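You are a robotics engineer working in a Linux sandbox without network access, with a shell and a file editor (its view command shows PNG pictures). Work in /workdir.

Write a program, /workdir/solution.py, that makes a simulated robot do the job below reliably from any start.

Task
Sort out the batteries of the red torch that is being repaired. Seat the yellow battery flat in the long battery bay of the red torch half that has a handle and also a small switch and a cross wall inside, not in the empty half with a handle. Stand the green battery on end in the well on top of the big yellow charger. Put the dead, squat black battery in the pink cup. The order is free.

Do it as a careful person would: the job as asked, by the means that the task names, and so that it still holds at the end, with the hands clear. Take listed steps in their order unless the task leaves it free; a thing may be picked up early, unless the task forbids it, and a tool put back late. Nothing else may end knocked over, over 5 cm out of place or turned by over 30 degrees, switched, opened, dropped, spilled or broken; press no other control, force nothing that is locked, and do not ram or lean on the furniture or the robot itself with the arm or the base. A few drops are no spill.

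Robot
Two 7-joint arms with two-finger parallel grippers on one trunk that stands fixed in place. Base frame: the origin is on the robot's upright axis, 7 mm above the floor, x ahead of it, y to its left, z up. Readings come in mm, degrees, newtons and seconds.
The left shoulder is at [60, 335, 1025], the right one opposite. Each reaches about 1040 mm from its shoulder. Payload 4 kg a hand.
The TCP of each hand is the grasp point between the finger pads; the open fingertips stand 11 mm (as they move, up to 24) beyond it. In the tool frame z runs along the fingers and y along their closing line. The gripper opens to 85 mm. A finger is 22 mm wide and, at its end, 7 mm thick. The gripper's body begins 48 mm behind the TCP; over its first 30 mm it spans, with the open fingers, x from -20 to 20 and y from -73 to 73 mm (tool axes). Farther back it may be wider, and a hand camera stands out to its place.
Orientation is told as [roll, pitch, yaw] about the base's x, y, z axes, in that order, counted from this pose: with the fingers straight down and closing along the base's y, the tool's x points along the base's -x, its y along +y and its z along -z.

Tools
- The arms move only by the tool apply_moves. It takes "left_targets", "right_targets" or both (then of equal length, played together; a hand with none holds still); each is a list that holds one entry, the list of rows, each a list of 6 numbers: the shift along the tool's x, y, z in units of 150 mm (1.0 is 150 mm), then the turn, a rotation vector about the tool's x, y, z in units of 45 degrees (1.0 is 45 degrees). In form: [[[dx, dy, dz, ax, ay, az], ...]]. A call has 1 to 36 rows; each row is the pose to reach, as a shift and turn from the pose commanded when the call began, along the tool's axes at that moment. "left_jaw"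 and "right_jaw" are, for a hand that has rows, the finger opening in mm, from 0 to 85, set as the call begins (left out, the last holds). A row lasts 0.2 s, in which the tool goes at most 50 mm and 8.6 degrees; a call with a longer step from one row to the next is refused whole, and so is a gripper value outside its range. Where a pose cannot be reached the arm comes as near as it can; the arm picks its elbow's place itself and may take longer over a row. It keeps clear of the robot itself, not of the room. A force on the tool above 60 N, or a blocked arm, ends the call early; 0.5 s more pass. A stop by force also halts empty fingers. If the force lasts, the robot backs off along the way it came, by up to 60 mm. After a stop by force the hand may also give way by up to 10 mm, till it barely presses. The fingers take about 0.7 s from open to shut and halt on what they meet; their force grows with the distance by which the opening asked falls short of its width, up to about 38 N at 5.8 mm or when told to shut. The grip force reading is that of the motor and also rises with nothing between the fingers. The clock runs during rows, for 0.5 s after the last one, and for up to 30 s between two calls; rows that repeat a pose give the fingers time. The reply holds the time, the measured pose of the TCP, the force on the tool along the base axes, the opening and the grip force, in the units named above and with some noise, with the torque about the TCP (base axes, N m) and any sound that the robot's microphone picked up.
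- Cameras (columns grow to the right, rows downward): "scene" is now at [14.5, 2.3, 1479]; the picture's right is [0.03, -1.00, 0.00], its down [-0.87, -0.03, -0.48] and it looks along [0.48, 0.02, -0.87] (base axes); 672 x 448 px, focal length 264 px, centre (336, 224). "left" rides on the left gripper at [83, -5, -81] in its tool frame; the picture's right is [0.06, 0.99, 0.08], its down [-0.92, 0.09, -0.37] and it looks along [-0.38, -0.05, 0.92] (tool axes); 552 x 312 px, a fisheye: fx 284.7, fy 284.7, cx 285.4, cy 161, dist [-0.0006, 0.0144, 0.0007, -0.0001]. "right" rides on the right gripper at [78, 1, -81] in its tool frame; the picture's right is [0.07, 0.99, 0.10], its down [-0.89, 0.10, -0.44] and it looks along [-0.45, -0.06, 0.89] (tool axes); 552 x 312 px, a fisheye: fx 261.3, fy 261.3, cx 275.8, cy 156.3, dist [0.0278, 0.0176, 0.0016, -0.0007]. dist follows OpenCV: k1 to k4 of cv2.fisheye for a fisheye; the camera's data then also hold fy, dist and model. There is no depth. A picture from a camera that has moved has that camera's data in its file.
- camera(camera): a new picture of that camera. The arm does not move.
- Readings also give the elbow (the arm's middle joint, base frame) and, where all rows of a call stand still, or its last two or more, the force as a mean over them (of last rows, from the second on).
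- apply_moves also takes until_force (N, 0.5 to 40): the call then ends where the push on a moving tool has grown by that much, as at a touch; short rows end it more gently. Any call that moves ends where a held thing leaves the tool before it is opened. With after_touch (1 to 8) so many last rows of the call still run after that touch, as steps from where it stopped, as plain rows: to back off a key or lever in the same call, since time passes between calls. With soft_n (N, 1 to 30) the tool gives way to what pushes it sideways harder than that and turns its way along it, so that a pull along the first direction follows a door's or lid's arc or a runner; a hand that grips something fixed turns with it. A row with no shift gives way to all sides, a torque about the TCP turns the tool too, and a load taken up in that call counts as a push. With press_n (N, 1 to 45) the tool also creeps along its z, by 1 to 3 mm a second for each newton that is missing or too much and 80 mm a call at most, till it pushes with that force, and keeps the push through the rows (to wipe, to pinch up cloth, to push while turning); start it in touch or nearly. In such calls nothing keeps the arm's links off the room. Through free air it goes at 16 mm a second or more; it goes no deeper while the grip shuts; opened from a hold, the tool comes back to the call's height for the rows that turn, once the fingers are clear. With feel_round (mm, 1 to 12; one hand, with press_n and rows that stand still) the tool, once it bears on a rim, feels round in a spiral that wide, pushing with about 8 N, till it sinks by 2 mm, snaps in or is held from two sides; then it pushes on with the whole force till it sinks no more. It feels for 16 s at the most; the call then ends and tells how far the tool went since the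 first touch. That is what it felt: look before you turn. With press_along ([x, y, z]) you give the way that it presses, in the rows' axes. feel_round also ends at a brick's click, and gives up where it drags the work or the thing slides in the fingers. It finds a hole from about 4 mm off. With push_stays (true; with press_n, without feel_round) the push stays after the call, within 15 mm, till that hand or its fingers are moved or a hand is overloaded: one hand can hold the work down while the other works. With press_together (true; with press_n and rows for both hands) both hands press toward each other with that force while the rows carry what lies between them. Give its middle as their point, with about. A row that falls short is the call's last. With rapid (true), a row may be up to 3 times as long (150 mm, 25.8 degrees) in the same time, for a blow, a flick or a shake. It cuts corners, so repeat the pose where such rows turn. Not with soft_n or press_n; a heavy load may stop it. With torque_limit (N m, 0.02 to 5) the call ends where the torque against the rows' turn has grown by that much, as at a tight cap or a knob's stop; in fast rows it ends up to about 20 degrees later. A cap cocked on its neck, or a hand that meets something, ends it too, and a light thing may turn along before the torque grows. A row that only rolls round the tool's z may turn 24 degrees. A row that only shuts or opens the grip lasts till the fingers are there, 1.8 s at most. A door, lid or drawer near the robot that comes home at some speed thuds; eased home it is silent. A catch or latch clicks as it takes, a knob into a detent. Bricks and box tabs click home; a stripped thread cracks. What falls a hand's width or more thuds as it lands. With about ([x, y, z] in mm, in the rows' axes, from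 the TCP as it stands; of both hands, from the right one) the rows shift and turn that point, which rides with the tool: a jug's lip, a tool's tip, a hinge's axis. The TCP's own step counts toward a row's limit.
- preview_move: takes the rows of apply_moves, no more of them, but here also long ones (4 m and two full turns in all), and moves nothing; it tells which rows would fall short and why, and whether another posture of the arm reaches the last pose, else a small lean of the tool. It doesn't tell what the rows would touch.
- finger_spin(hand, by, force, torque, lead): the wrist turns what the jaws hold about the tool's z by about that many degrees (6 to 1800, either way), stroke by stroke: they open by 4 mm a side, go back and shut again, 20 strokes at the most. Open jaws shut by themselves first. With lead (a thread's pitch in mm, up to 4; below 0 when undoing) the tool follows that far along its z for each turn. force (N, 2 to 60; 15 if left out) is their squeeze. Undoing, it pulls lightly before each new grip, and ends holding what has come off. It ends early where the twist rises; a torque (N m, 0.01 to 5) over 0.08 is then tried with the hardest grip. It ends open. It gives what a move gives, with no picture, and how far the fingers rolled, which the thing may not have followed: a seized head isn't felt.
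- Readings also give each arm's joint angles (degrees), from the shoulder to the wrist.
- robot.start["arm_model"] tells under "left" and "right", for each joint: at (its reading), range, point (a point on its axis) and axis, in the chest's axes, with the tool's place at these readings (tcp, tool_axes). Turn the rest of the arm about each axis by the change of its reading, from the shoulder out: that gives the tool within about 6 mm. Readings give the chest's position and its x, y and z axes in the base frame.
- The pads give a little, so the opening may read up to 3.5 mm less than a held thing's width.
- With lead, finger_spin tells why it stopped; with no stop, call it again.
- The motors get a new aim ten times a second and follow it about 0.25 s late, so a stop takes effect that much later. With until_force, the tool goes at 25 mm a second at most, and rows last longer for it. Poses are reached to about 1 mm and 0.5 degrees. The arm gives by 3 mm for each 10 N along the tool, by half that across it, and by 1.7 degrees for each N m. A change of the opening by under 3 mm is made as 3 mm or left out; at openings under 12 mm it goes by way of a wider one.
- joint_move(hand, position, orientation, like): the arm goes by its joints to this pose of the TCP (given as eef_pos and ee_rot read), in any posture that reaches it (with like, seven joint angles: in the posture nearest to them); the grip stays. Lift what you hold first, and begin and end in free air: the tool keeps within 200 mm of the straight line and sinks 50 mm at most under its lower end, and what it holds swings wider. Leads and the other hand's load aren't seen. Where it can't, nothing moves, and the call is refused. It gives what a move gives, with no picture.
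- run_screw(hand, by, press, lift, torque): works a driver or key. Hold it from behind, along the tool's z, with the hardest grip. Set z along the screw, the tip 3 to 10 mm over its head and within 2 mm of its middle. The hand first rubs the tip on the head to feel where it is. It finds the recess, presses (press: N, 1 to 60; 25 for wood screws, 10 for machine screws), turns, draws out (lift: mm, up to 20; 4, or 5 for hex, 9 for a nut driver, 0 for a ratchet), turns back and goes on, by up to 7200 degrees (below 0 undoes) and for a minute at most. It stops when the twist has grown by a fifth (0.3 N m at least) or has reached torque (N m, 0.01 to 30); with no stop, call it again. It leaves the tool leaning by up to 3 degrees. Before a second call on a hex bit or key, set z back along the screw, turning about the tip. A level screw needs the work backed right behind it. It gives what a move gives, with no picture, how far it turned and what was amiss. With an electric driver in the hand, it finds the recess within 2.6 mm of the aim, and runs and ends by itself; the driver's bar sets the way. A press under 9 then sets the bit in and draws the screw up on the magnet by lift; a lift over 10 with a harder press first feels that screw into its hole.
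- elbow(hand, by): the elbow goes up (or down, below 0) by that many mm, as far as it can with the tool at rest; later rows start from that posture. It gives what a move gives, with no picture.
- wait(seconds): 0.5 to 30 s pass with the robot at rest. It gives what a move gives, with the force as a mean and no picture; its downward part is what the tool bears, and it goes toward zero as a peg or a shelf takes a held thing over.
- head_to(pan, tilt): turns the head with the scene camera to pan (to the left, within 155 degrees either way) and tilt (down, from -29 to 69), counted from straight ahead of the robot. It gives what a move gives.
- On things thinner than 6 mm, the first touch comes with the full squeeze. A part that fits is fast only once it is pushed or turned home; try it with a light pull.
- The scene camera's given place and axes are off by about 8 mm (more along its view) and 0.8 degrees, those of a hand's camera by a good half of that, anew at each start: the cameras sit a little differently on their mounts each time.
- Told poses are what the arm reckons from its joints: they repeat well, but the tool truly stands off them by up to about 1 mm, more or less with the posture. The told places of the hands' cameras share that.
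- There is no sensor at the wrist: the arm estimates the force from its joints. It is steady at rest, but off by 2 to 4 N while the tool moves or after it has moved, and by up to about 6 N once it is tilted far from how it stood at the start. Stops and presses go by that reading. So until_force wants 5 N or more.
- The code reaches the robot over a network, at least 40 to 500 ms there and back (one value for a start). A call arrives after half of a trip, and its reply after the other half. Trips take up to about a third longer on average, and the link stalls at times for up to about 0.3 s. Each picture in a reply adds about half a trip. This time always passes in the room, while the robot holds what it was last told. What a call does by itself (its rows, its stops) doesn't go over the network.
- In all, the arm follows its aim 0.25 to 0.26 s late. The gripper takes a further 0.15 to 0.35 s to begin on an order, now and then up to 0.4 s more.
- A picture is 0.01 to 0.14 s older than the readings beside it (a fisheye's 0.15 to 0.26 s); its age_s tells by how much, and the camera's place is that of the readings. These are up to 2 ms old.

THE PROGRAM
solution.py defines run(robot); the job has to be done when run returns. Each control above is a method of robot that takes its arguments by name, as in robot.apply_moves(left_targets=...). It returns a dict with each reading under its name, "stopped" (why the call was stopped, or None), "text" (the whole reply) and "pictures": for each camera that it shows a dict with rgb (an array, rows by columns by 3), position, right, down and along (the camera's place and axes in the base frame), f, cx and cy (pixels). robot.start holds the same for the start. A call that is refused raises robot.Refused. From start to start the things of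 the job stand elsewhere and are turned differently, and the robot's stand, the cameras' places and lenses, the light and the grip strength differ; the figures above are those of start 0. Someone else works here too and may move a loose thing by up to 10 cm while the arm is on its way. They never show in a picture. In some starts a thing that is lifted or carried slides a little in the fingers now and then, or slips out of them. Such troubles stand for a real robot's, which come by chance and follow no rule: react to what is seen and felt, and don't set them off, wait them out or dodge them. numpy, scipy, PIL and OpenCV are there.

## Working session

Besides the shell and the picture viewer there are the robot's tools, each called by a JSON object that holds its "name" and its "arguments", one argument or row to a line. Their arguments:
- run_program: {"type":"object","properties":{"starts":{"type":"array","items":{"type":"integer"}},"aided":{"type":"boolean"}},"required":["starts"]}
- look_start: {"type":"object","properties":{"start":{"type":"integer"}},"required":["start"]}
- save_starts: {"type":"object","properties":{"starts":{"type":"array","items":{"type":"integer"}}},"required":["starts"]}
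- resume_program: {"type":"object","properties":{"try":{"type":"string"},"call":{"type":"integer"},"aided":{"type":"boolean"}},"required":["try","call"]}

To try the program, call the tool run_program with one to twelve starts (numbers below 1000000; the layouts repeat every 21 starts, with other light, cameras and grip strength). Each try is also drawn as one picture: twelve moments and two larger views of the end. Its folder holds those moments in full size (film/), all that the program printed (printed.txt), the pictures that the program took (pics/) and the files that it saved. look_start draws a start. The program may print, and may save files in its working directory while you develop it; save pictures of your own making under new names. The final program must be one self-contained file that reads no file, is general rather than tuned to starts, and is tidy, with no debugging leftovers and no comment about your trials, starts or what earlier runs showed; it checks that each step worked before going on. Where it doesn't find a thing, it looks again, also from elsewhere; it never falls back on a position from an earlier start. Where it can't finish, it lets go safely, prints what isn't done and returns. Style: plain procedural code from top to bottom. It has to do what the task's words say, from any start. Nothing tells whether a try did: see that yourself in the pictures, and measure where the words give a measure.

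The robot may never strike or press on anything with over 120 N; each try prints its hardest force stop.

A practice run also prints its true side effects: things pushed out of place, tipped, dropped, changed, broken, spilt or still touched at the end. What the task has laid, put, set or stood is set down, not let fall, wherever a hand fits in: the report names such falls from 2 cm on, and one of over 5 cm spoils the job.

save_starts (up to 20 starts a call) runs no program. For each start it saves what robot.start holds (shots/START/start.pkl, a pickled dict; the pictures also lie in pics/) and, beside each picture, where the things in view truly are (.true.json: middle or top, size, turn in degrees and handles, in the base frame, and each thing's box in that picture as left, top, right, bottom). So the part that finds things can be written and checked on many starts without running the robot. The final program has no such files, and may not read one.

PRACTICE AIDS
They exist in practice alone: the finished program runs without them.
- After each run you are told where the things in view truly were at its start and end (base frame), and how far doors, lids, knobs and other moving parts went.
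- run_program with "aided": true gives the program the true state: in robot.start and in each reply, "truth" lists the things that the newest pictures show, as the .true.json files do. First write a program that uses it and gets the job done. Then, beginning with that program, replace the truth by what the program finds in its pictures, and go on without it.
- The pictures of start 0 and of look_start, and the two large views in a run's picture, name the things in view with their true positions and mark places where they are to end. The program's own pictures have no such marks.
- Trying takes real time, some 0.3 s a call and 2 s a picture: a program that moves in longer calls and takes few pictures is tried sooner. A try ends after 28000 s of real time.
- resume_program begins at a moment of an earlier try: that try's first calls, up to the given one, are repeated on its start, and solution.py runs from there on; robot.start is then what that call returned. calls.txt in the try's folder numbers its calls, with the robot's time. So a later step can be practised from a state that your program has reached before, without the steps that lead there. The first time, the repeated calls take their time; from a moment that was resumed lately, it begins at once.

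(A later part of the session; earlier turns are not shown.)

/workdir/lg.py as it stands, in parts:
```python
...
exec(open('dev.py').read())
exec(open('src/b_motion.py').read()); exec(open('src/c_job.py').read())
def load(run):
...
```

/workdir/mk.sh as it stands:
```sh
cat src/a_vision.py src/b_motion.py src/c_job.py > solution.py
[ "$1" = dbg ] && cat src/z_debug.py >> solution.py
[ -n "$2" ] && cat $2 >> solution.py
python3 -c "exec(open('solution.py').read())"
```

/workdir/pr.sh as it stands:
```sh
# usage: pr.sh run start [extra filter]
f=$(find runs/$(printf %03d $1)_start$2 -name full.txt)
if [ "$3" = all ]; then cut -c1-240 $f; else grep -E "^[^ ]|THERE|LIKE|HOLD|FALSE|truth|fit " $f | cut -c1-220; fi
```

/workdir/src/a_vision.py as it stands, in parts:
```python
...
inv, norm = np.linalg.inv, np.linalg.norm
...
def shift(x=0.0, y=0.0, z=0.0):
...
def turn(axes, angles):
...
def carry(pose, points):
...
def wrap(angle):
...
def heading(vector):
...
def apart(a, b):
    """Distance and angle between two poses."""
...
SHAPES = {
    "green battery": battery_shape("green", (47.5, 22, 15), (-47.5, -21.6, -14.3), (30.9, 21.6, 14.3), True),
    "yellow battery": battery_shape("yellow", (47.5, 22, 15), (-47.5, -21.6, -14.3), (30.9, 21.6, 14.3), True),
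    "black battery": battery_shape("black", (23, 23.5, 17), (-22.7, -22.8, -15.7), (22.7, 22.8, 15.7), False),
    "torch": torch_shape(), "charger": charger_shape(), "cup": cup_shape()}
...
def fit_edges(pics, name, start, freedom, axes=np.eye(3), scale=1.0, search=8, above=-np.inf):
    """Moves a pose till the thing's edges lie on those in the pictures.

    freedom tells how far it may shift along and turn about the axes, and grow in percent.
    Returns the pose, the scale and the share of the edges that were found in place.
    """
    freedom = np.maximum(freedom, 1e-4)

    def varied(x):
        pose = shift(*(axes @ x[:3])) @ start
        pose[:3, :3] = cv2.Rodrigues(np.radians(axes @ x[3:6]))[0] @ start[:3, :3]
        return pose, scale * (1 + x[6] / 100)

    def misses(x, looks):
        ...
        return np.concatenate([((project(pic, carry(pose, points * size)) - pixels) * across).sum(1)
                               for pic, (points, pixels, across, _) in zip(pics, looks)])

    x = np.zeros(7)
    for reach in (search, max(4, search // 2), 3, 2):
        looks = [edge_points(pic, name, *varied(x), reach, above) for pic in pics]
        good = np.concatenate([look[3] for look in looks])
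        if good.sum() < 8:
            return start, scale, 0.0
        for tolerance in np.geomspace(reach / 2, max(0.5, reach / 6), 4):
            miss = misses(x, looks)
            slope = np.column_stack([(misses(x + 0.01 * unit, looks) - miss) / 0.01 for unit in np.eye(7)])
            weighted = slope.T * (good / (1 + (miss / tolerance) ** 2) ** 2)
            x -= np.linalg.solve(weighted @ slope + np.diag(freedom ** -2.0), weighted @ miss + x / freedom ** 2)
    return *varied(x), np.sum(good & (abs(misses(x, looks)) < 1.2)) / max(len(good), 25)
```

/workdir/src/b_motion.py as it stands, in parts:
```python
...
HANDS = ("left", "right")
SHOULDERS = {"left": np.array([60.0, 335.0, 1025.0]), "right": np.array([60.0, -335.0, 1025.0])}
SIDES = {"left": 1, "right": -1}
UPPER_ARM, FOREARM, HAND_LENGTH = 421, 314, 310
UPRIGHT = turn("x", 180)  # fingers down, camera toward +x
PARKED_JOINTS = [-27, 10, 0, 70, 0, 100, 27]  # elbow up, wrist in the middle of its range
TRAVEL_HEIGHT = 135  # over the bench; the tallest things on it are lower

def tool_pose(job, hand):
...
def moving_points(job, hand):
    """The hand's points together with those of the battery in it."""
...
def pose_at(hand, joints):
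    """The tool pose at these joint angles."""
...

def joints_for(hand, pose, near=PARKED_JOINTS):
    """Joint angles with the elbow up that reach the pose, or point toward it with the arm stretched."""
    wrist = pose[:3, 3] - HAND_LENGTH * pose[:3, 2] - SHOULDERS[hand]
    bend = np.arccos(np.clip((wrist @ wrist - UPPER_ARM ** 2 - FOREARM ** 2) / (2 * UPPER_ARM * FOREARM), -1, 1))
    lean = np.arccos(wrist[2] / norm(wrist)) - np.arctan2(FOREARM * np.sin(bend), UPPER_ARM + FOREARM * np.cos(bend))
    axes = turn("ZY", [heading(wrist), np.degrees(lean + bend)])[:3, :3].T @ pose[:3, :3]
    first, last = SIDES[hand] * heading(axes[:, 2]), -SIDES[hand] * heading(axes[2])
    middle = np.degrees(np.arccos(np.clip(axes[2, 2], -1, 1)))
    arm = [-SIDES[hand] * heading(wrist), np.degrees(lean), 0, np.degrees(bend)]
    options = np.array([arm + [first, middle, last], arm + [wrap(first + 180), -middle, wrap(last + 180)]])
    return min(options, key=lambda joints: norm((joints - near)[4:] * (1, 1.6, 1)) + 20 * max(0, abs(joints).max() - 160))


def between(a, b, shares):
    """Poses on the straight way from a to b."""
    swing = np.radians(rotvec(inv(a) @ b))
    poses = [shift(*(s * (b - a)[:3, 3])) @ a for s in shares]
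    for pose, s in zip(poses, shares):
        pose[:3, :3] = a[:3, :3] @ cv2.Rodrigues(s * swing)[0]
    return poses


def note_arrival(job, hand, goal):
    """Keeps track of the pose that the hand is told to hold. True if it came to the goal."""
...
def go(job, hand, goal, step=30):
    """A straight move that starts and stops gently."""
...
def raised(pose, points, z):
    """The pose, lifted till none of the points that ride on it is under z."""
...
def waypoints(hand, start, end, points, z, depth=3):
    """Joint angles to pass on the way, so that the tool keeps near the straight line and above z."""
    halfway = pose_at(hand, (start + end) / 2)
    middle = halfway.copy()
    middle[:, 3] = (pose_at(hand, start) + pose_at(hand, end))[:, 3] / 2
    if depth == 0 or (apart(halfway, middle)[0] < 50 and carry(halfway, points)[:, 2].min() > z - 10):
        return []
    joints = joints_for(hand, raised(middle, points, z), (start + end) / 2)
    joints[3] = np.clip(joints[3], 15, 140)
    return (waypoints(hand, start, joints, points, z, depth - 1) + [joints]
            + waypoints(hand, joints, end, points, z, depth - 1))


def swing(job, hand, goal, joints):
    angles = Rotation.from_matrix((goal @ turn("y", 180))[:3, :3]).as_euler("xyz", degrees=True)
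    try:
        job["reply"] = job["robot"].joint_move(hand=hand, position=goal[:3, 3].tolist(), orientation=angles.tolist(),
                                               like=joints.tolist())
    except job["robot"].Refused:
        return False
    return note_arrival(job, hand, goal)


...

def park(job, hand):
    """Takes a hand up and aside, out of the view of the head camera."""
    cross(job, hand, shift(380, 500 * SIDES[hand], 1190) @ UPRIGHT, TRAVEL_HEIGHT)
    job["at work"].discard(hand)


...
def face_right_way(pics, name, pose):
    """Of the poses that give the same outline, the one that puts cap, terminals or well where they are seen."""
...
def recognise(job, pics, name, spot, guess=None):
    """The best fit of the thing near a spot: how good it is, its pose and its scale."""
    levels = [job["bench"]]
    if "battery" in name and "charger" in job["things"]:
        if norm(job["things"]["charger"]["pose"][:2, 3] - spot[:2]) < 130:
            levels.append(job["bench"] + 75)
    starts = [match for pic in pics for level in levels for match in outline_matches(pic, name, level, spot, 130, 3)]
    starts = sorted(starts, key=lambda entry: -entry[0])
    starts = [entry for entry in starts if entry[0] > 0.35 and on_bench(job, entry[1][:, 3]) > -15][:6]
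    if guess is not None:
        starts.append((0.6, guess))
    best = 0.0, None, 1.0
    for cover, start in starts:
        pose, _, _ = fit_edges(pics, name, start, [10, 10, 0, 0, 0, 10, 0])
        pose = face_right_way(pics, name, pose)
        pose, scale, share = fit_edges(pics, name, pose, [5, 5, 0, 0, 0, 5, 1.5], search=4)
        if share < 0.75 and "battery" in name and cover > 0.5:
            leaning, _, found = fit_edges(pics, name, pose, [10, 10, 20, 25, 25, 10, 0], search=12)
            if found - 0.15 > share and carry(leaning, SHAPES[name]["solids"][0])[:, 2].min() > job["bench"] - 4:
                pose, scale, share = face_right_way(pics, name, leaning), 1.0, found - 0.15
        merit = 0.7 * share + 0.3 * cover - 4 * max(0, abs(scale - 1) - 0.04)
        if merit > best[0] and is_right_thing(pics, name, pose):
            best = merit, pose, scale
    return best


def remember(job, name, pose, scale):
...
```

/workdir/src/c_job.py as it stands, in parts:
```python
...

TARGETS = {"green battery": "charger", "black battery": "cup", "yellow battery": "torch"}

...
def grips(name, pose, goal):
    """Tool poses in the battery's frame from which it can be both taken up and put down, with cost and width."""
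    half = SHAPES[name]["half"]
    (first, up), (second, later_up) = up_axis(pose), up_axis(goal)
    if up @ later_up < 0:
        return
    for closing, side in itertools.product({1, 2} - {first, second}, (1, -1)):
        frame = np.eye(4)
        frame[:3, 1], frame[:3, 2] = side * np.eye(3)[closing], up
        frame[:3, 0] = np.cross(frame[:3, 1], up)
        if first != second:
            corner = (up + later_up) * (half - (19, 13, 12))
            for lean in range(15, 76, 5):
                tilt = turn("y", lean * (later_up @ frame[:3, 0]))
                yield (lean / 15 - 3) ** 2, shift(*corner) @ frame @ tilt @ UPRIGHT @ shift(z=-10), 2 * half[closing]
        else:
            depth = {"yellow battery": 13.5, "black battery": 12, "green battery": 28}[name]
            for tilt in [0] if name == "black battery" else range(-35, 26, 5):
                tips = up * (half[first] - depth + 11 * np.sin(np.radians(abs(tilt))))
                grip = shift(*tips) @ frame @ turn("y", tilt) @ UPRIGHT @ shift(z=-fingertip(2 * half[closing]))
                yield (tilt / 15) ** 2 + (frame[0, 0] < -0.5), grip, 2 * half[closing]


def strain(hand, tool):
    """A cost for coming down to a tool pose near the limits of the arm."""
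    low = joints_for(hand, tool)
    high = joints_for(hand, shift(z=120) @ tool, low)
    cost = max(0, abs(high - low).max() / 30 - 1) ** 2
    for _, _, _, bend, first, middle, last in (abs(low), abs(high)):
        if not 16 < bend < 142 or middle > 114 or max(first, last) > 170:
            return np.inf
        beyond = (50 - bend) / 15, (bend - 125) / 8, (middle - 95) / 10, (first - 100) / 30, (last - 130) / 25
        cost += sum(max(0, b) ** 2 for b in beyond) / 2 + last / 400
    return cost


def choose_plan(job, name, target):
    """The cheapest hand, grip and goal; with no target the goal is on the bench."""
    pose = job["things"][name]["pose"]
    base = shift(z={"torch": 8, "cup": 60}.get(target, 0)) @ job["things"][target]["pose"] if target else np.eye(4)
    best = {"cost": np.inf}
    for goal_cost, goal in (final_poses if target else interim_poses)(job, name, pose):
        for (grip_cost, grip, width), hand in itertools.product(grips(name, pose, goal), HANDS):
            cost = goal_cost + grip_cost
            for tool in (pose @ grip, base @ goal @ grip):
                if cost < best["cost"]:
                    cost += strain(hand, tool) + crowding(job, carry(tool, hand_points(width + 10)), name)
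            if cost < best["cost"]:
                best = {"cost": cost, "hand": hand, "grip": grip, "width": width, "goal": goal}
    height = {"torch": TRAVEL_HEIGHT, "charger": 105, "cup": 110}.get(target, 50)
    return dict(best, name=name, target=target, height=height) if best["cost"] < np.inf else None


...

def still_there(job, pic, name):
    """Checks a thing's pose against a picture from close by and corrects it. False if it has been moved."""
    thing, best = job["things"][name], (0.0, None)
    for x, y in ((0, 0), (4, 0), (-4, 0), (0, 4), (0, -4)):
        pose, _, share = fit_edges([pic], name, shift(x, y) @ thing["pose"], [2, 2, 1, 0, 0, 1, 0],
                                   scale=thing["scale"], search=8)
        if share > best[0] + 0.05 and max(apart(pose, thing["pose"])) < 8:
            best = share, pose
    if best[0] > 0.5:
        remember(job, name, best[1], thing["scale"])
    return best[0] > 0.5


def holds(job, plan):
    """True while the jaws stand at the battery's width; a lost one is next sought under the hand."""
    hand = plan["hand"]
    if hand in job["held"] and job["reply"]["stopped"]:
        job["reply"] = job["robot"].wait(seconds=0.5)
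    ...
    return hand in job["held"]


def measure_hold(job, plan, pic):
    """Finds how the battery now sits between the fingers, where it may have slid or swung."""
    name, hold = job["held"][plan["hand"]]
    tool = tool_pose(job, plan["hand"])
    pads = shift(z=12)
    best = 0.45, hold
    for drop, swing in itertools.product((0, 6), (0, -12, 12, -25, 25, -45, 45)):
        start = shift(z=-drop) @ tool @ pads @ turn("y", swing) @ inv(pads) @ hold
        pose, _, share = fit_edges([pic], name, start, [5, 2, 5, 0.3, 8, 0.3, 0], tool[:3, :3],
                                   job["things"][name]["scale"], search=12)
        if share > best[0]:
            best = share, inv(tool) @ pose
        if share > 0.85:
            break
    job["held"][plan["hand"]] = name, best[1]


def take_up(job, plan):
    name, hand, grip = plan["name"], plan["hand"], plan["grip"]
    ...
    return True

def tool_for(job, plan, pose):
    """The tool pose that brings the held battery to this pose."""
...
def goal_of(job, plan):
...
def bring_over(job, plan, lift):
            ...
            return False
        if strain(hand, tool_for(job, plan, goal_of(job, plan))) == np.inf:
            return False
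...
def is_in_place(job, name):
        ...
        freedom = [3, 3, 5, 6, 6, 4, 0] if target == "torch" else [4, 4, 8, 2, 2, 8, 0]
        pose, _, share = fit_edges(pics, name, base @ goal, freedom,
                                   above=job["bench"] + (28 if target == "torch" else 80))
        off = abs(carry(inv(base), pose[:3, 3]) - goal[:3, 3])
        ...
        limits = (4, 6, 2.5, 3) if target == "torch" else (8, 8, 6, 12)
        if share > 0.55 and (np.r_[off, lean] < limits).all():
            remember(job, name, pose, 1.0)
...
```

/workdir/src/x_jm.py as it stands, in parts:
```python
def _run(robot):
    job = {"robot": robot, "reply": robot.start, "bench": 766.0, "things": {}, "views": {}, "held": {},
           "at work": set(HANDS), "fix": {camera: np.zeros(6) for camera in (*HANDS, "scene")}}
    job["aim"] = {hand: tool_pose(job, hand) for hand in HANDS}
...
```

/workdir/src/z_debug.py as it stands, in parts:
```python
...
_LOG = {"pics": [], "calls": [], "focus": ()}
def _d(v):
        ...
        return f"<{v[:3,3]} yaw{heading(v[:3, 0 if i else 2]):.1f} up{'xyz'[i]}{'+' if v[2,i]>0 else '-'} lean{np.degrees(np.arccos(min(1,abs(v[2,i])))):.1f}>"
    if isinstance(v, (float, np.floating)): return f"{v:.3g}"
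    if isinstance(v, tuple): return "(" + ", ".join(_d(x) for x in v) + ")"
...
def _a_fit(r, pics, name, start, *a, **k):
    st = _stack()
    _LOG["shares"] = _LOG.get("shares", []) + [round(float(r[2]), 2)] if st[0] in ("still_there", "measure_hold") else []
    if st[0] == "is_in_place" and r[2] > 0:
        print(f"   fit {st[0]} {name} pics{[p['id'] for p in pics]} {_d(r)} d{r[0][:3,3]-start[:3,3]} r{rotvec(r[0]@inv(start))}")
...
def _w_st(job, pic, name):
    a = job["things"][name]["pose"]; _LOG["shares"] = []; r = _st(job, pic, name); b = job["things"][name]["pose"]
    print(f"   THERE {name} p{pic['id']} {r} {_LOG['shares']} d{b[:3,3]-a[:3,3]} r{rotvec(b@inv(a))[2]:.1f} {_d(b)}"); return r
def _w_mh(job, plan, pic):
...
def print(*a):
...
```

View /workdir/v/b.png

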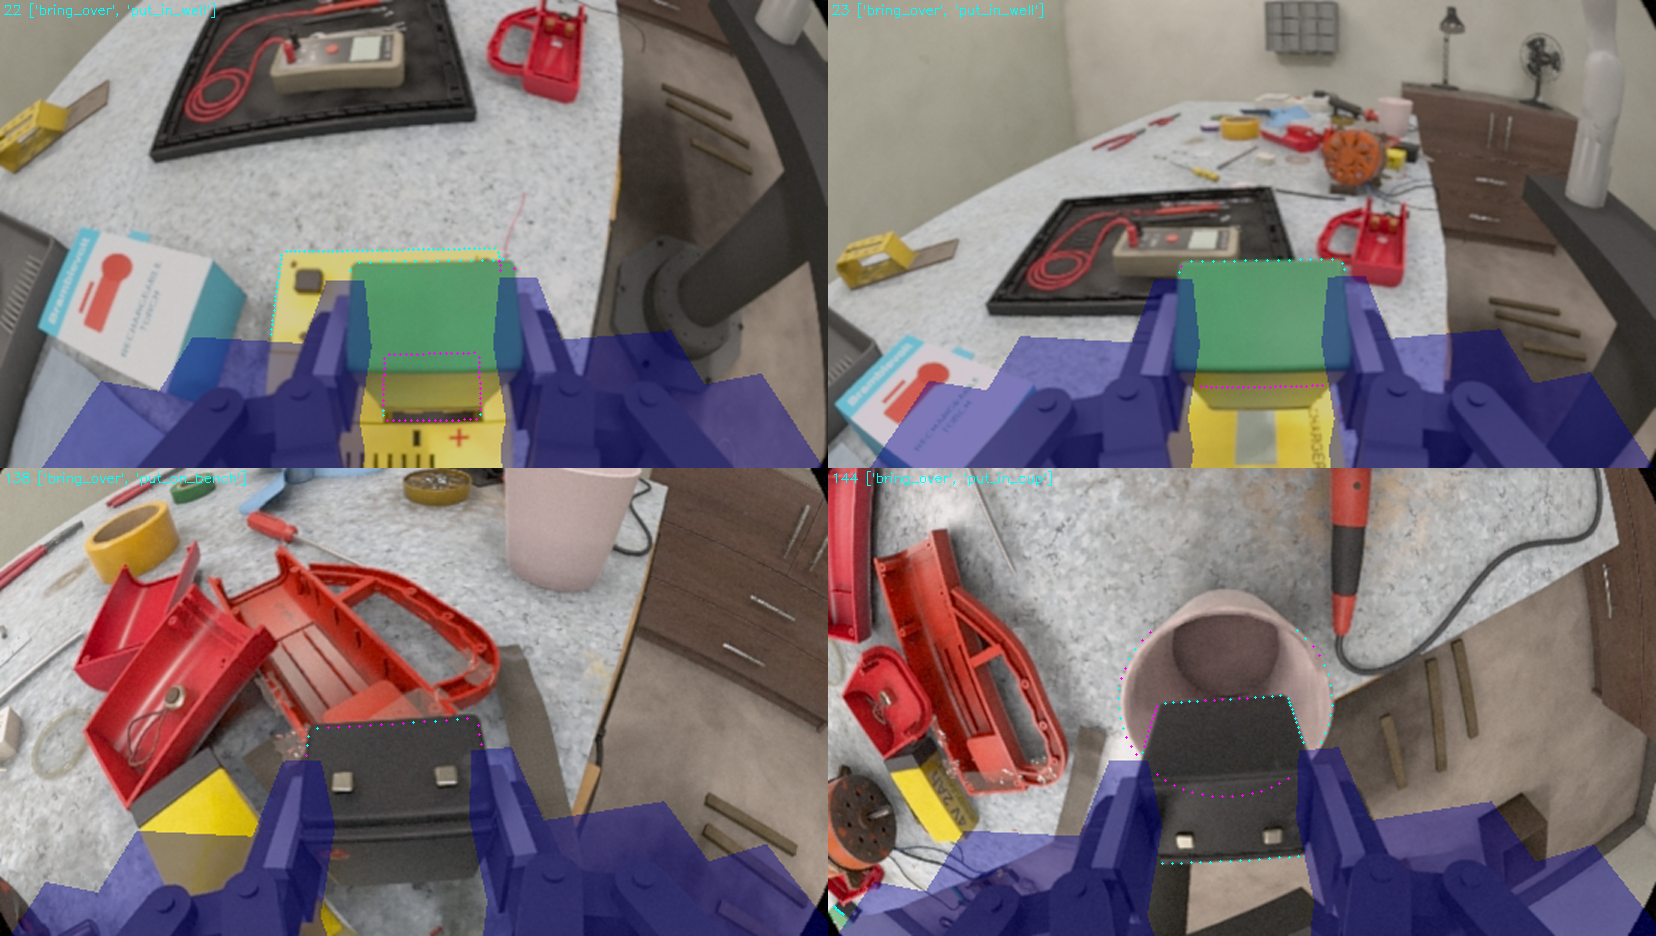

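```bash
cd /workdir && cat > ed.py <<'E'
class F:
    def __init__(s,p): s.p='src/'+p+'.py'; s.t=open(s.p).read()
    def rep(s,a,b,new):
        i=s.t.index(a); j=s.t.index(b,i+1) if b else len(s.t); s.t=s.t[:i]+new+s.t[j:]; s.save()
    def sub(s,a,b,n=1):
        assert s.t.count(a)>=1,a
        assert n==0 or s.t.count(a)==n,(a,s.t.count(a)); s.t=s.t.replace(a,b); s.save()
    def save(s): open(s.p,'w').write(s.t)
A,B,C,Z=F('a_vision'),F('b_motion'),F('c_job'),F('z_debug')
E
python3 - <<'E'
from ed import *
B.rep("def joints_for(","def between(",'''def joints_for(hand, pose, twist):
    """Joint angles with the elbow up and the upper arm so far twisted that reach the pose, or point toward it."""
    side = SIDES[hand]
    wrist = pose[:3, 3] - HAND_LENGTH * pose[:3, 2] - SHOULDERS[hand]
    bend = np.arccos(np.clip((wrist @ wrist - UPPER_ARM ** 2 - FOREARM ** 2) / (2 * UPPER_ARM * FOREARM), -1, 1))
    ahead, aside = FOREARM * np.sin(bend) * np.array([np.cos(np.radians(twist)), side * np.sin(np.radians(twist))])
    out = np.sqrt(max(0, wrist[:2] @ wrist[:2] - aside ** 2))
    yaw = heading(wrist) - heading((out, aside))
    lean = heading((wrist[2], out)) - heading((UPPER_ARM + FOREARM * np.cos(bend), ahead))
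    axes = (turn("ZYZ", [yaw, lean, side * twist]) @ turn("y", np.degrees(bend))).T @ pose
    return np.array([-side * yaw, lean, twist, np.degrees(bend), side * heading(axes[:, 2]),
                     heading((axes[2, 2], norm(axes[:2, 2]))), -side * heading(axes[2])])


def strain(hand, tool, rise):
    """A cost for coming down this far to a tool pose near the limits of the arm, and the best twist for it."""
    options = []
    for twist in (0, 20, -20, 40, -40):
        low, high = joints_for(hand, tool, twist), joints_for(hand, shift(z=rise) @ tool, twist)
        cost = (twist / 35) ** 2 + max(0, abs(high - low).max() / 30 - 1) ** 2
        for _, _, _, bend, first, middle, last in (abs(low), abs(high)):
            beyond = ((50 - bend) / 15, (bend - 125) / 8, (middle - 95) / 10, (30 - middle) / 10,
                      (first - 110) / 25, (last - 130) / 25)
            cost += sum(max(0, b) ** 2 for b in beyond) / 2 + last / 400
            if not 16 < bend < 141 or middle > 114 or max(first, last) > 170:
                cost = np.inf
        options.append((cost, twist))
        if cost < 0.5:
            break
    return min(options, key=lambda option: option[0])


''')
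B.sub('''    joints = joints_for(hand, raised(middle, points, z), (start + end) / 2)
    joints[3] = np.clip(joints[3], 15, 140)
''','''    joints = mean + wrap(joints_for(hand, raised(middle, points, z), mean[2]) - mean)
    joints[3:] = np.clip(joints[3:], (15, -170, 5, -170), (140, 170, 114, 170))
''')
B.sub('''    halfway = pose_at(hand, (start + end) / 2)
''','''    mean = (start + end) / 2
    halfway = pose_at(hand, mean)
''')
B.rep("def swing(","def park(",'''def joints_of(job, hand):
    return np.array(job["reply"][hand + "_joint angles"])


def swing(job, hand, goal, joints):
    """Goes to the goal in this posture; if the robot refuses that, by straight moves along the same way."""
    angles = Rotation.from_matrix((goal @ turn("y", 180))[:3, :3]).as_euler("xyz", degrees=True)
    try:
        job["reply"] = job["robot"].joint_move(hand=hand, position=goal[:3, 3].tolist(), orientation=angles.tolist(),
                                               like=joints.tolist())
    except job["robot"].Refused:
        start = joints_of(job, hand)
        stops = np.linspace(start, joints, int(abs(joints - start).max() / 40) + 2)[1:-1]
        return all(go(job, hand, stop) for stop in [pose_at(hand, stop) for stop in stops] + [goal])
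    return note_arrival(job, hand, goal)


def cross(job, hand, goal, height):
    """Rises, swings over to the goal with hand and load this high above the bench, and sinks."""
    points, z = moving_points(job, hand), job["bench"] + height
    first, last = raised(job["aim"][hand], points, z), raised(goal, points, z)
    if first[2, 3] > job["aim"][hand][2, 3] + 3 and not go(job, hand, first) and job["reply"]["stopped"]:
        return False
    rise = last[2, 3] - goal[2, 3]
    end = joints_for(hand, last, strain(hand, goal, rise)[1])
    for joints in waypoints(hand, joints_of(job, hand), end, points, z):
        if not swing(job, hand, pose_at(hand, joints), joints) and job["reply"]["stopped"]:
            return False
    return swing(job, hand, last, end) and (rise < 1 or go(job, hand, goal))


''')
B.rep("PARKED_JOINTS =","TRAVEL_HEIGHT =","")
A.sub("return *varied(x), np.sum(good & (abs(misses(x, looks)) < 1.2)) / max(len(good), 25)",'''return *varied(x), good & (abs(misses(x, looks)) < 1.2)


def share_of(hits):
    """The share of edges that were found; too few edges count as a poor fit."""
    return hits.sum() / max(len(hits), 25)''')
A.sub("return start, scale, 0.0","return start, scale, np.zeros(len(good), bool)")
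A.sub("the scale and the share of the edges that were found in place.","the scale and, for each visible edge, whether it was found in place.")
B.sub('''        pose, scale, share = fit_edges(pics, name, pose, [5, 5, 0, 0, 0, 5, 1.5], search=4)
''','''        pose, scale, hits = fit_edges(pics, name, pose, [5, 5, 0, 0, 0, 5, 1.5], search=4)
        share = share_of(hits)
''')
B.sub('''            leaning, _, found = fit_edges(pics, name, pose, [10, 10, 20, 25, 25, 10, 0], search=12)
            if found - 0.15 > share and carry(leaning, SHAPES[name]["solids"][0])[:, 2].min() > job["bench"] - 4:
                pose, scale, share = face_right_way(pics, name, leaning), 1.0, found - 0.15
''','''            leaning, _, hits = fit_edges(pics, name, pose, [10, 10, 20, 25, 25, 10, 0], search=12)
            lowest = carry(leaning, SHAPES[name]["solids"][0])[:, 2].min()
            if share_of(hits) - 0.15 > share and lowest > job["bench"] - 4:
                pose, scale, share = face_right_way(pics, name, leaning), 1.0, share_of(hits) - 0.15
''')
C.sub('''TARGETS = {"green battery": "charger", "black battery": "cup", "yellow battery": "torch"}''','''TARGETS = {"green battery": "charger", "yellow battery": "torch", "black battery": "cup"}''')
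C.rep("def strain(","def choose_plan(","")
C.sub("cost += strain(hand, tool) + crowding","cost += strain(hand, tool, height)[0] + crowding")
C.sub('''    height = {"torch": TRAVEL_HEIGHT, "charger": 105, "cup": 110}.get(target, 50)
''','')
C.sub('''    best = {"cost": np.inf}
''','''    height = {"torch": TRAVEL_HEIGHT, "charger": 105, "cup": 110}.get(target, 50)
    best = {"cost": np.inf}
''')
C.sub('''            cost = goal_cost + grip_cost
''','''            cost = goal_cost + grip_cost if target != "cup" or width < 40 else np.inf  # wider jaws jam in the cup
''')
C.sub("if strain(hand, tool_for(job, plan, goal_of(job, plan))) == np.inf:","if strain(hand, tool_for(job, plan, goal_of(job, plan)), lift)[0] == np.inf:")
C.sub('''            corner = (up + later_up) * (half - (19, 13, 12))
''','''            corner = shift(*(up + later_up) * (half - (19, 13, 12)))
''')
C.sub('''                yield (lean / 15 - 3) ** 2, shift(*corner) @ frame @ tilt @ UPRIGHT @ shift(z=-10), 2 * half[closing]
''','''                grip = corner @ frame @ tilt @ UPRIGHT @ shift(z=-10)
                end_on = name != "black battery" and grip[0, 0] * grip[0, 3] > 0  # the camera would see just the end
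                yield (lean / 15 - 3) ** 2 + 30 * end_on, grip, 2 * half[closing]
''')
C.rep("def still_there(","def holds(",'''def still_there(job, pic, name):
    """Checks a thing's pose against a picture from close by and corrects it. False if it seems to have been moved."""
    thing, best = job["things"][name], (0.0, None)
    for x, y in ((0, 0), (4, 0), (-4, 0), (0, 4), (0, -4)):
        pose, _, hits = fit_edges([pic], name, shift(x, y) @ thing["pose"], [2, 2, 1, 0, 0, 1, 0],
                                  scale=thing["scale"])
        if share_of(hits) > best[0] + 0.05 and max(apart(pose, thing["pose"])) < 8:
            best = share_of(hits), pose
    if best[0] > 0.5:
        remember(job, name, best[1], thing["scale"])
        return True
    doubted, job["doubted"][name] = job["doubted"].get(name), thing["pose"]
    return doubted is not None and apart(doubted, thing["pose"])[0] < 4  # it has since been found there again


''')
C.rep("def measure_hold(","def take_up(",'''def measure_hold(job, plan, pic):
    """Finds how the battery now sits between the fingers, where it may have slid or swung."""
    name, hold = job["held"][plan["hand"]]
    tool, pads = tool_pose(job, plan["hand"]), shift(z=12)
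    freedom = [5, 2, 5, 0.3, 1 if name == "black battery" else 5, 0.3, 0]
    best = 0, hold
    for drop, angle in itertools.product((0, 6), (0, -12, 12, -25, 25, -45, 45)):
        start = shift(z=-drop) @ tool @ pads @ turn("y", angle) @ inv(pads) @ hold
        pose, _, hits = fit_edges([pic], name, start, freedom, tool[:3, :3], job["things"][name]["scale"], search=12)
        distance, angle = apart(pose, tool @ hold)
        merit = (hits.sum() - 0.5 * (~hits).sum()) * (1 - distance / 150 - angle / 150)
        if merit > best[0] and (abs(carry(inv(pose) @ tool, (0, 0, 12))) < SHAPES[name]["half"] + 10).all():
            best = merit, inv(tool) @ pose
    job["held"][plan["hand"]] = name, best[1]


''')
C.sub('''        pose, _, share = fit_edges(pics, name, base @ goal, freedom,
                                   above''','''        pose, _, hits = fit_edges(pics, name, base @ goal, freedom,
                                  above''')
C.sub("if share > 0.55 and","if share_of(hits) > 0.55 and")
C.sub('''"views": {}, "held": {},
''','''"views": {}, "held": {},
           "doubted": {}, ''')
C.sub('''            "at work"''',''' "at work"''')
Z.sub("[round(float(r[2]), 2)]","[f'{r[2].sum()}/{len(r[2])}']")
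Z.sub("r[2] > 0:","r[2].any():")
Z.sub("{_LOG['shares']}","{' '.join(_LOG['shares'][:7])}",2)
Z.sub('''    if isinstance(v, (float,''','''    if isinstance(v, np.ndarray) and v.dtype == bool: return f"{v.sum()}/{len(v)}"
    if isinstance(v, (float,''')
E
bash mk.sh dbg;  cat > t3.py <<'E'
exec(open('lg.py').read())
for h in HANDS:
  for q in ([10,30,20,90,100,60,-120],[-30,20,-40,100,-130,40,100]): print(joints_for(h,pose_at(h,q),q[2]))
t=time.time()
for i in range(100):strain('left',pose_at('left',[-30,20,0,130,-130,10,100]),100)
print(time.time()-t)
E
python3 t3.py
```

```text
[  10.   30.   20.   90.  100.   60. -120.]
[ -30.   20.  -40.  100. -130.   40.  100.]
[  10.   30.   20.   90.  100.   60. -120.]
[ -30.   20.  -40.  100. -130.   40.  100.]
0.05933690071105957
```

{"name": "run_program", "arguments": {
  "starts": [1,2,3],
  "aided": true
}}

```text
start 1: the program ran to its end; ended at 797 s after 380 calls; force stops 0; side effects: none; picture: runs/013_start1/film.png
truly, at the start (base frame, mm): yellow battery middle [626.0, -111.0, 781.0], turned -5.0 degrees; torch battery bay top [559.0, 246.0, 771.0], turned -83.0 degrees; green battery middle [539.0, 411.0, 781.0], turned 2.0 degrees; charger well top [536.0, 717.0, 798.0], turned 42.0 degrees; tool stand middle [1171.0, 545.0, 792.0], turned 73.0 degrees; black battery middle [578.0, -176.0, 783.0], turned -94.0 degrees; heap s cup top [671.0, -360.0, 770.0], turned -82.0 degrees; torch case middle [583.0, 228.0, 779.0], turned -83.0 degrees; pink wire middle [530.0, 503.0, 767.0]; charger switch middle [541.0, 626.0, 846.0], slid to 0.0 (shut 0.0, open 12.0); black cable middle [442.0, 534.0, 746.0]; motor cable middle [551.0, 10.0, 768.0]; motor lead middle [549.0, 23.0,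 768.0]; red wire middle [574.0, -63.0, 768.0]; motor lead middle [563.0, 7.0, 770.0]; motor shaft middle [638.0, -41.0, 803.0], turned to 0.0 degrees (shut 0.0, open 360.0)
truly, at the end (base frame, mm): yellow battery middle [558.0, 248.0, 786.0], turned -83.0 degrees; torch battery bay top [558.0, 247.0, 771.0], turned -83.0 degrees; green battery middle [537.0, 718.0, 845.0], turned -162.0 degrees; charger well top [536.0, 717.0, 798.0], turned 42.0 degrees; tool stand middle [1171.0, 545.0, 792.0], turned 73.0 degrees; black battery middle [678.0, -361.0, 795.0], turned 179.0 degrees; charger switch middle [541.0, 626.0, 847.0], slid to -0.0 (shut 0.0, open 12.0); pink wire middle [530.0, 503.0, 767.0]; black cable middle [442.0, 534.0, 746.0]
truly, parts that move: charger switch slides from 0 (shut) to 12 (open) mm: 0 at the start, 0 to 0 on the way, -0 at the end; motor shaft turns from 0 (shut) to 360 (open) degrees: 0 at the start, 0 to 0 on the way, 0 at the end; carton flap turns from 0 (shut) to 150 (open) degrees: -0 at the start, -0 to -0 on the way, -0 at the end; meter power key slides from 0 (shut) to 2 (open) mm: -0 at the start, -0 to -0 on the way, -0 at the end; plus contact spring slides from 0 (shut) to 3 (open) mm: -0 at the start, -0 to 1 on the way, 1 at the end; tool drawer slides from 0 (shut) to 260 (open) mm: 0 at the start, 0 to 0 on the way, 0 at the end; iron mains switch turns from -12 (shut) to 12 (open) degrees: -12 at the start, -12 to -12 on the way, -12 at the end; minus contact spring slides from 0 (shut) to 3 (open) mm: -0 at the start, -0 to 1 on the way, 1 at the end
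Done: the green battery is in the charger.
Done: the yellow battery is in the torch.
Done: the black battery is in the cup.

start 2: the program ran to its end; ended at 429 s after 232 calls; force stops 0; side effects: none; picture: runs/013_start2/film.png
truly, at the start (base frame, mm): yellow battery middle [557.0, -319.0, 781.0], turned -19.0 degrees; torch battery bay top [578.0, 43.0, 771.0], turned -97.0 degrees; green battery middle [551.0, 193.0, 781.0], turned -93.0 degrees; charger well top [649.0, 426.0, 797.0], turned 100.0 degrees; tool stand middle [1243.0, 219.0, 792.0], turned 32.0 degrees; black battery middle [495.0, -371.0, 783.0], turned -108.0 degrees; heap s cup top [501.0, -594.0, 770.0], turned -82.0 degrees; fan motor middle [609.0, -188.0, 817.0], turned -110.0 degrees; motor shaft middle [585.0, -253.0, 803.0], turned to 0.0 degrees (shut 0.0, open 360.0); motor cable middle [514.0, -184.0, 768.0]; motor lead middle [525.0, -190.0, 770.0]; red wire middle [518.0, -260.0, 767.0]; motor lead middle [505.0, -110.0, 765.0]; charging board middle [566.0, -255.0, 769.0], turned -35.0 degrees; torch case middle [597.0, 20.0, 779.0], turned -97.0 degrees
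truly, at the end (base frame, mm): yellow battery middle [576.0, 46.0, 786.0], turned -96.0 degrees; torch battery bay top [576.0, 45.0, 771.0], turned -96.0 degrees; green battery middle [649.0, 428.0, 844.0], turned 102.0 degrees; tool stand middle [1243.0, 219.0, 792.0], turned 32.0 degrees; black battery middle [502.0, -595.0, 795.0], turned 146.0 degrees; heap s cup top [501.0, -594.0, 770.0], turned -82.0 degrees; plastic cup middle [501.0, -594.0, 811.0], turned -82.0 degrees; torch strap middle [475.0, -428.0, 767.0], its own corners [[518.0, -481.0, 767.0], [451.0, -363.0, 767.0], [433.0, -373.0, 764.0], [500.0, -491.0, 767.0]], 100% lying open
truly, parts that move: motor shaft turns from 0 (shut) to 360 (open) degrees: 0 at the start, 0 to 0 on the way, 0 at the end; charger switch slides from 0 (shut) to 12 (open) mm: 0 at the start, 0 to 0 on the way, 0 at the end; carton flap turns from 0 (shut) to 150 (open) degrees: -0 at the start, -0 to -0 on the way, -0 at the end; meter power key slides from 0 (shut) to 2 (open) mm: -0 at the start, -0 to -0 on the way, -0 at the end; plus contact spring slides from 0 (shut) to 3 (open) mm: -0 at the start, -0 to 1 on the way, 1 at the end; minus contact spring slides from 0 (shut) to 3 (open) mm: -0 at the start, -0 to 1 on the way, 1 at the end; tool drawer slides from 0 (shut) to 260 (open) mm: -0 at the start, -0 to -0 on the way, -0 at the end; torch switch slides from 0 (shut) to 8 (open) mm: 0 at the start, 0 to 0 on the way, 0 at the end
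Done: the green battery is in the charger.
Done: the yellow battery is in the torch.
Done: the black battery is in the cup.

start 3: the program ran to its end; ended at 489 s after 230 calls; force stops 0; side effects: none; picture: runs/013_start3/film.png
truly, at the start (base frame, mm): yellow battery middle [590.0, -115.0, 781.0], turned -7.0 degrees; torch battery bay top [536.0, 244.0, 770.0], turned -85.0 degrees; green battery middle [484.0, 395.0, 781.0], turned 23.0 degrees; charger well top [551.0, 644.0, 797.0], turned -91.0 degrees; tool stand middle [1155.0, 337.0, 792.0], turned -17.0 degrees; black battery middle [540.0, -178.0, 783.0], turned -96.0 degrees; heap s cup top [593.0, -374.0, 770.0], turned -86.0 degrees; torch case middle [559.0, 225.0, 779.0], turned -85.0 degrees; motor shaft middle [604.0, -45.0, 802.0], turned to 0.0 degrees (shut 0.0, open 360.0); black wire middle [530.0, -62.0, 767.0]; fan motor middle [614.0, 24.0, 817.0], turned -98.0 degrees; red wire middle [540.0, -65.0, 767.0]; torch switch middle [512.0, 149.0, 782.0], slid to 0.0 (shut 0.0, open 8.0); motor cable middle [515.0, 13.0, 767.0]; motor lead middle [527.0, 13.0, 768.0]; charging board middle [586.0, -50.0, 768.0], turned -23.0 degrees
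truly, at the end (base frame, mm): yellow battery middle [536.0, 245.0, 786.0], turned -85.0 degrees; torch battery bay top [535.0, 244.0, 770.0], turned -84.0 degrees; green battery middle [550.0, 645.0, 844.0], turned 103.0 degrees; charger well top [551.0, 644.0, 797.0], turned -91.0 degrees; tool stand middle [1155.0, 337.0, 792.0], turned -17.0 degrees; black battery middle [593.0, -367.0, 795.0], turned -179.0 degrees; heap s cup top [592.0, -374.0, 770.0], turned -88.0 degrees; charger switch middle [480.0, 701.0, 845.0], slid to 0.0 (shut 0.0, open 12.0); battery charger middle [525.0, 649.0, 803.0], turned -89.0 degrees; pink wire middle [516.0, 502.0, 767.0]; black cable middle [429.0, 536.0, 746.0]
truly, parts that move: motor shaft turns from 0 (shut) to 360 (open) degrees: 0 at the start, 0 to 0 on the way, 0 at the end; torch switch slides from 0 (shut) to 8 (open) mm: 0 at the start, 0 to 0 on the way, 0 at the end; charger switch slides from 0 (shut) to 12 (open) mm: 0 at the start, 0 to 0 on the way, 0 at the end; carton flap turns from 0 (shut) to 150 (open) degrees: -0 at the start, -0 to -0 on the way, -0 at the end; meter power key slides from 0 (shut) to 2 (open) mm: -0 at the start, -0 to -0 on the way, -0 at the end; plus contact spring slides from 0 (shut) to 3 (open) mm: -0 at the start, -0 to 1 on the way, 1 at the end; tool drawer slides from 0 (shut) to 260 (open) mm: -0 at the start, -0 to -0 on the way, -0 at the end; iron mains switch turns from -12 (shut) to 12 (open) degrees: -12 at the start, -12 to -12 on the way, -12 at the end
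Done: the green battery is in the charger.
Done: the yellow battery is in the torch.
Done: the black battery is in the cup.
```

```bash
cd /workdir; bash pr.sh 13 1 | grep -v "^SEE c\|^SEE t\|PLAN None\|battery False" | cut -c1-190 | head -60; for s in 2 3; do echo == $s; bash pr.sh 13 $s | grep "PLAN {\|FALSE\|LIKE\|False [0-9]" | cut -c1-190; done
```

```text
CAL 766.0 (767, 1045) 766.84 [[-0.18, -4.1, -0.14, 0.31, -0.18, -0.34], [0.12, 0.78, -6.25, 0.86, -0.76, 0.12]]
SEE green battery [19, 20] [542.3 402.  781.8] (0.981, <[537.2 412.2 781.8] yaw1.5 upz+ lean0.0>, 0.998)
PLAN {cost:9.01, hand:left, grip:<[-34.2   0.   11.2] yaw0.0 upz- lean35.0>, width:44, goal:<[ 0.   0.  79.5] yaw180.0 upx- lean0.0>, name:green battery, target:charger, height:105}
     truth 21 green b [539 411 781] 2 0
   THERE green battery p21 True 78/80 78/80 79/80 78/80 77/80 d[ 1.  -1.   0.6] r0.0 <[538.2 411.2 782.4] yaw1.5 upz+ lean0.0>
     truth 22 green b [535 716 914] -170 90
   HOLD green battery p22 None 52/52 50/53 50/52 40/54 36/53 17/64 14/38 d[0.3 0.7 1.3] r[-0.1  0.2  0.1] <[533.6 716.8 913.8] yaw-136.1 upx- lean0.3>
   THERE charger p22 True 121/133 121/133 122/134 122/134 122/134 d[ 1.3  1.7 -0.3] r0.0 <[534.7 717.8 766.5] yaw44.0 upz+ lean0.0>
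   fit is_in_place green battery pics[23, 24] (<[535.5 718.9 844.3] yaw43.7 upx- lean0.8>, 1, 63/74) d[ 2.2  2.7 -2. ] r[-0.7  0.4 -0.3]
INPLACE green battery True 
SEE yellow battery [27, 28] [ 602.  -122.   814.3] (0.975, <[ 625.1 -108.4  781.8] yaw-4.8 upz+ lean0.0>, 1.01)
PLAN {cost:2.08, hand:left, grip:<[-5.7  0.  25.7] yaw0.0 upz- lean15.0>, width:44, goal:<[ 0.  0. 20.] yaw0.0 upz+ lean0.0>, name:yellow battery, target:torch, height:135}
     truth 29 yellow  [ 626 -111  781] -5 0; torch b [559 246 771] -83 
   THERE yellow battery p29 True 80/80 80/80 80/80 80/80 80/80 d[ 1.  -1.2 -1.3] r-0.2 <[ 626.1 -109.6  780.5] yaw-5.0 upz+ lean0.0>
     truth 30 yellow  [558 246 827] -83 0; torch b [559 246 771] -83 
   HOLD yellow battery p30 None 27/27 22/22 26/30 20/22 21/47 16/24 0/9 d[ 0.2  0.2 -0.2] r[ 0.   0.2 -0.1] <[557.3 246.2 826.7] yaw-82.6 upz+ lean0.4>
   THERE torch p30 True 58/70 46/70 58/70 60/69 61/71 d[-0.5 -2.5 -0.1] r0.6 <[557.3 244.5 766.7] yaw-82.2 upz+ lean0.0>
  mv c148 t316.6 lower<put_in_bay l [556.7 250.4 818.7] e[0.6 0.2 8.1] 0.4 j[ -7  40  -5  97 -23  43 102] F[-0.4, -0.2, -2.8] w44.1 FALSE stopped in row 8 (left hand): TOUCH 
     truth 31 yellow  [ 626 -110  806] -5 1; torch b [559 245 771] -83 
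   HOLD yellow battery p31 None 26/26 22/22 28/28 20/22 7/33 14/23 0/9 d[ 0.5 -0.2  0.5] r[-0.   2.3  0. ] <[ 626.7 -109.2  805.2] yaw-5.0 upz+ lean2.2>
  mv c157 t337.1 lower<put_on_bench l [ 620.8 -109.1  803.7] e[ 0.3 -0.1  4.4] 0.2 j[ 41  60   0  52   8  57 -39] F[0.0, -0.2, -2.0] w44.1 FALSE stopped in row 10 (left hand): TOUCH 
SEE yellow battery [34, 35] [ 626.4 -109.7  781.9] (0.971, <[ 625.4 -108.4  781.8] yaw-4.9 upz+ lean0.0>, 1)
PLAN {cost:2.84, hand:left, grip:<[-5.7  0.  25.7] yaw0.0 upz- lean15.0>, width:44, goal:<[ 0.  0. 20.] yaw0.0 upz+ lean0.0>, name:yellow battery, target:torch, height:135}
     truth 36 yellow  [ 626 -111  781] -5 0; torch b [559 245 771] -83 
   THERE yellow battery p36 True 80/80 80/80 80/80 80/80 80/80 d[ 1.1 -1.  -0.7] r-0.2 <[ 626.5 -109.4  781.2] yaw-5.1 upz+ lean0.0>
     truth 37 yellow  [559 246 828] -83 0; torch b [559 245 771] -83 
   HOLD yellow battery p37 None 27/27 22/22 25/30 19/22 6/46 15/23 0/9 d[ 0.7  0.4 -0.7] r[ 0.   0.8 -0.1] <[557.7 246.1 827.8] yaw-82.6 upz+ lean1.1>
   THERE torch p37 True 57/71 49/70 58/71 54/69 59/71 d[-0.6 -2.3 -0.1] r0.6 <[557.2 244.4 766.7] yaw-82.2 upz+ lean0.0>
  mv c196 t418.1 lower<put_in_bay l [556.8 250.4 818.1] e[-0.4 -0.5  9.2] 0.1 j[ -6  39  -6  97 -22  43 100] F[-0.1, 0.1, -3.1] w44.1 FALSE stopped in row 7 (left hand): TOUCH 
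     truth 38 yellow  [ 626 -110  806] -5 0; torch b [559 245 771] -83 
   HOLD yellow battery p38 None 25/25 22/22 28/28 19/22 21/47 14/23 0/9 d[ 0.8 -0.5 -0.2] r[ 0.   1.7 -0. ] <[ 627.5 -108.8  806.3] yaw-5.1 upz+ lean1.9>
  mv c204 t437.2 lower<put_on_bench l [ 620.7 -108.9  802.9] e[ 0.  -0.1  5.2] 0.1 j[ 41  60   1  52   7  57 -39] F[-0.8, -1.4, -2.4] w44.1 FALSE stopped in row 10 (left hand): TOUCH 
SEE yellow battery [41, 42] [ 626.5 -109.5  783.3] (0.971, <[ 624.6 -107.9  781.8] yaw-5.0 upz+ lean0.0>, 1.01)
PLAN {cost:2.71, hand:left, grip:<[-5.7  0.  25.7] yaw0.0 upz- lean15.0>, width:44, goal:<[ 0.  0. 20.] yaw0.0 upz+ lean0.0>, name:yellow battery, target:torch, height:135}
     truth 43 yellow  [ 626 -111  781] -5 0; torch b [559 245 771] -83 
   THERE yellow battery p43 True 79/80 79/80 79/80 79/80 79/80 d[ 1.3 -1.3 -0.6] r-0.5 <[ 625.9 -109.2  781.2] yaw-5.5 upz+ lean0.0>
     truth 44 yellow  [558 246 827] -83 0; torch b [559 245 771] -83 
   HOLD yellow battery p44 None 26/26 22/22 26/29 21/22 11/47 14/24 0/9 d[ 0.5  0.3 -0.2] r[ 0.   0.2 -0.1] <[557.2 245.9 827.3] yaw-82.7 upz+ lean0.2>
   THERE torch p44 True 56/71 55/70 56/71 47/69 58/71 d[-0.7 -2.3  0.1] r0.7 <[557.2 244.4 766.9] yaw-82.2 upz+ lean0.0>
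  mv c243 t517.4 lower<put_in_bay l [556.7 250.7 818.7] e[0.6 0.8 8.1] 0.5 j[ -7  40  -7  97 -23  43 102] F[-0.8, 1.3, -2.0] w44.1 FALSE stopped in row 8 (left hand): TOUCH 
     truth 45 yellow  [ 626 -110  806] -6 2; torch b [559 245 771] -83 
   HOLD yellow battery p45 None 28/28 22/22 28/28 19/22 21/31 16/24 0/9 d[-0.1 -0.4  0.5] r[ 0.   1.9 -0. ] <[ 625.9 -109.   805.9] yaw-5.6 upz+ lean1.9>
SEE yellow battery [48, 49] [ 625.8 -108.6  781.3] (0.974, <[ 624.1 -107.5  781.8] yaw-5.3 upz+ lean0.0>, 1.01)
PLAN {cost:2.68, hand:left, grip:<[-3.8  0.  25.2] yaw0.0 upz- lean10.0>, width:44, goal:<[ 0.  0. 20.] yaw0.0 upz+ lean0.0>, name:yellow battery, target:torch, height:135}
     truth 50 yellow  [ 625 -110  781] -6 0; torch b [559 245 771] -83 
   THERE yellow battery p50 True 80/80 80/80 80/80 80/80 80/80 d[ 1.1 -1.2 -1. ] r-0.4 <[ 625.2 -108.7  780.9] yaw-5.6 upz+ lean0.0>
     truth 51 yellow  [558 246 827] -83 0; torch b [559 245 771] -83 
   HOLD yellow battery p51 None 27/27 25/25 29/29 18/20 0/16 14/22 0/0 d[ 0.9  0.4 -0.4] r[-0.   1.1  0. ] <[557.  245.9 827.4] yaw-83.1 upz+ lean1.0>
   THERE torch p51 True 51/72 52/72 49/72 47/72 55/74 d[ 0.7 -0.8  0.8] r-0.3 <[558.4 245.8 767.7] yaw-83.1 upz+ lean0.0>
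   fit is_in_place yellow battery pics[52, 53] (<[556.8 249.1 787.6] yaw-83.1 upz+ lean1.8>, 1, 160/160) d[ 0.2  1.  -0.1] r[-0.1  1.8 -0.1]
INPLACE yellow battery True 
SEE black battery [56, 57] [ 570.  -190.   789.8] (0.838, <[ 575.4 -173.7  783.8] yaw-3.3 upz+ lean0.0>, 0.999)
PLAN {cost:6.18, hand:right, grip:<[ 8.2  0.  14.1] yaw0.0 upz- lean25.0>, width:47, goal:<[ 575.4 -113.7  789.8] yaw120.0 upx+ lean0.0>, name:black battery, target:None, height:50}
     truth 58 black b [ 578 -176  783] -94 0
   THERE black battery p58 True 54/80 57/80 56/80 16/80 55/80 d[ 0.3 -3.1  0.1] r-0.4 <[ 575.7 -176.7  784. ] yaw-3.7 upz+ lean0.0>
     truth 59 black b [ 576 -117  819] -150 90; heap s  [ 671 -360  770] -82 
   HOLD black battery p59 None 34/37 31/43 19/19 21/40 19/29 0/15 11/13 d[ 1.8  0.9 -2.5] r[ 0.  -0.9 -0. ] <[ 574.2 -113.3  817.6] yaw119.9 upx+ lean0.8>
  mv c336 t711.4 lower<put_on_bench r [ 569.8 -102.3  792.2] e[-0.2  0.7  3.8] 0.2 j[  53   70    3   69   55   83 -142] F[1.6, -2.8, 0.7] w46.7 FALSE stopped in row 10 (right hand): TOUCH 
SEE black battery [62, 63] [ 574.9 -113.3  790.4] (0.806, <[ 575.4 -114.2  789.8] yaw-60.6 upx+ lean0.0>, 1.01)
PLAN {cost:0.0512, hand:right, grip:<[34.4  0.  -0. ] yaw-90.0 upy+ lean0.0>, width:34, goal:<[ 0.  0. 27.] yaw-90.0 upx+ lean0.0>, name:black battery, target:cup, height:110}
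== 2
PLAN {cost:1.64, hand:left, grip:<[-34.2   0.   11.2] yaw0.0 upz- lean35.0>, width:44, goal:<[ 0.   0.  79.5] yaw0.0 upx- lean0.0>, name:green battery, target:charger, height:105}
PLAN {cost:1.65, hand:right, grip:<[ 0.   0.  23.6] yaw0.0 upz- lean0.0>, width:44, goal:<[ 0.  0. 20.] yaw0.0 upz+ lean0.0>, name:yellow battery, target:torch, height:135}
  mv c139 t260.1 lower<put_in_bay r [577.5  45.2 811.7] e[0.8 0.3 2.5] 0.9 j[  37   57    2   56   -1   66 -132] F[-0.6, 1.4, 0.9] w44.1 FALSE stopped in row 4 (right hand): TOUCH 
PLAN {cost:6.38, hand:right, grip:<[ 9.7 -0.  13.2] yaw180.0 upz- lean35.0>, width:47, goal:<[ 523.9 -310.1  789. ] yaw120.0 upx+ lean0.0>, name:black battery, target:None, height:50}
  mv c189 t356.7 lower<put_on_bench r [ 516.8 -298.1  796. ] e[-0.   0.4  5.6] 0.3 j[ 37  52   0 112  72  57  18] F[1.6, 1.4, -0.5] w46.8 FALSE stopped in row 10 (right hand): TOUCH 
PLAN {cost:0.138, hand:right, grip:<[34.4  0.  -0. ] yaw-90.0 upy+ lean0.0>, width:34, goal:<[ 0.  0. 27.] yaw-120.0 upx+ lean0.0>, name:black battery, target:cup, height:110}
== 3
PLAN {cost:6.94, hand:left, grip:<[-31.9   0.   12.4] yaw0.0 upz- lean20.0>, width:44, goal:<[ 0.   0.  79.5] yaw0.0 upx- lean0.0>, name:green battery, target:charger, height:105}
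PLAN {cost:3.08, hand:left, grip:<[-1.9  0.  24.5] yaw0.0 upz- lean5.0>, width:44, goal:<[ 0.  0. 20.] yaw0.0 upz+ lean0.0>, name:yellow battery, target:torch, height:135}
PLAN {cost:5.68, hand:right, grip:<[ 9.   0.  13.7] yaw0.0 upz- lean30.0>, width:47, goal:<[ 539.6 -119.1  788.8] yaw120.0 upx+ lean0.0>, name:black battery, target:None, height:50}
  mv c186 t399.3 lower<put_on_bench r [ 532.5 -106.5  793.4] e[0.3 0.4 5.5] 0.4 j[  54   64    2   79   52   77 -145] F[-0.4, 0.4, 1.5] w46.8 FALSE stopped in row 10 (right hand): TOUCH 
PLAN {cost:0.0508, hand:right, grip:<[34.4  0.  -0. ] yaw-90.0 upy+ lean0.0>, width:34, goal:<[ 0.  0. 27.] yaw-90.0 upx+ lean0.0>, name:black battery, target:cup, height:110}
```

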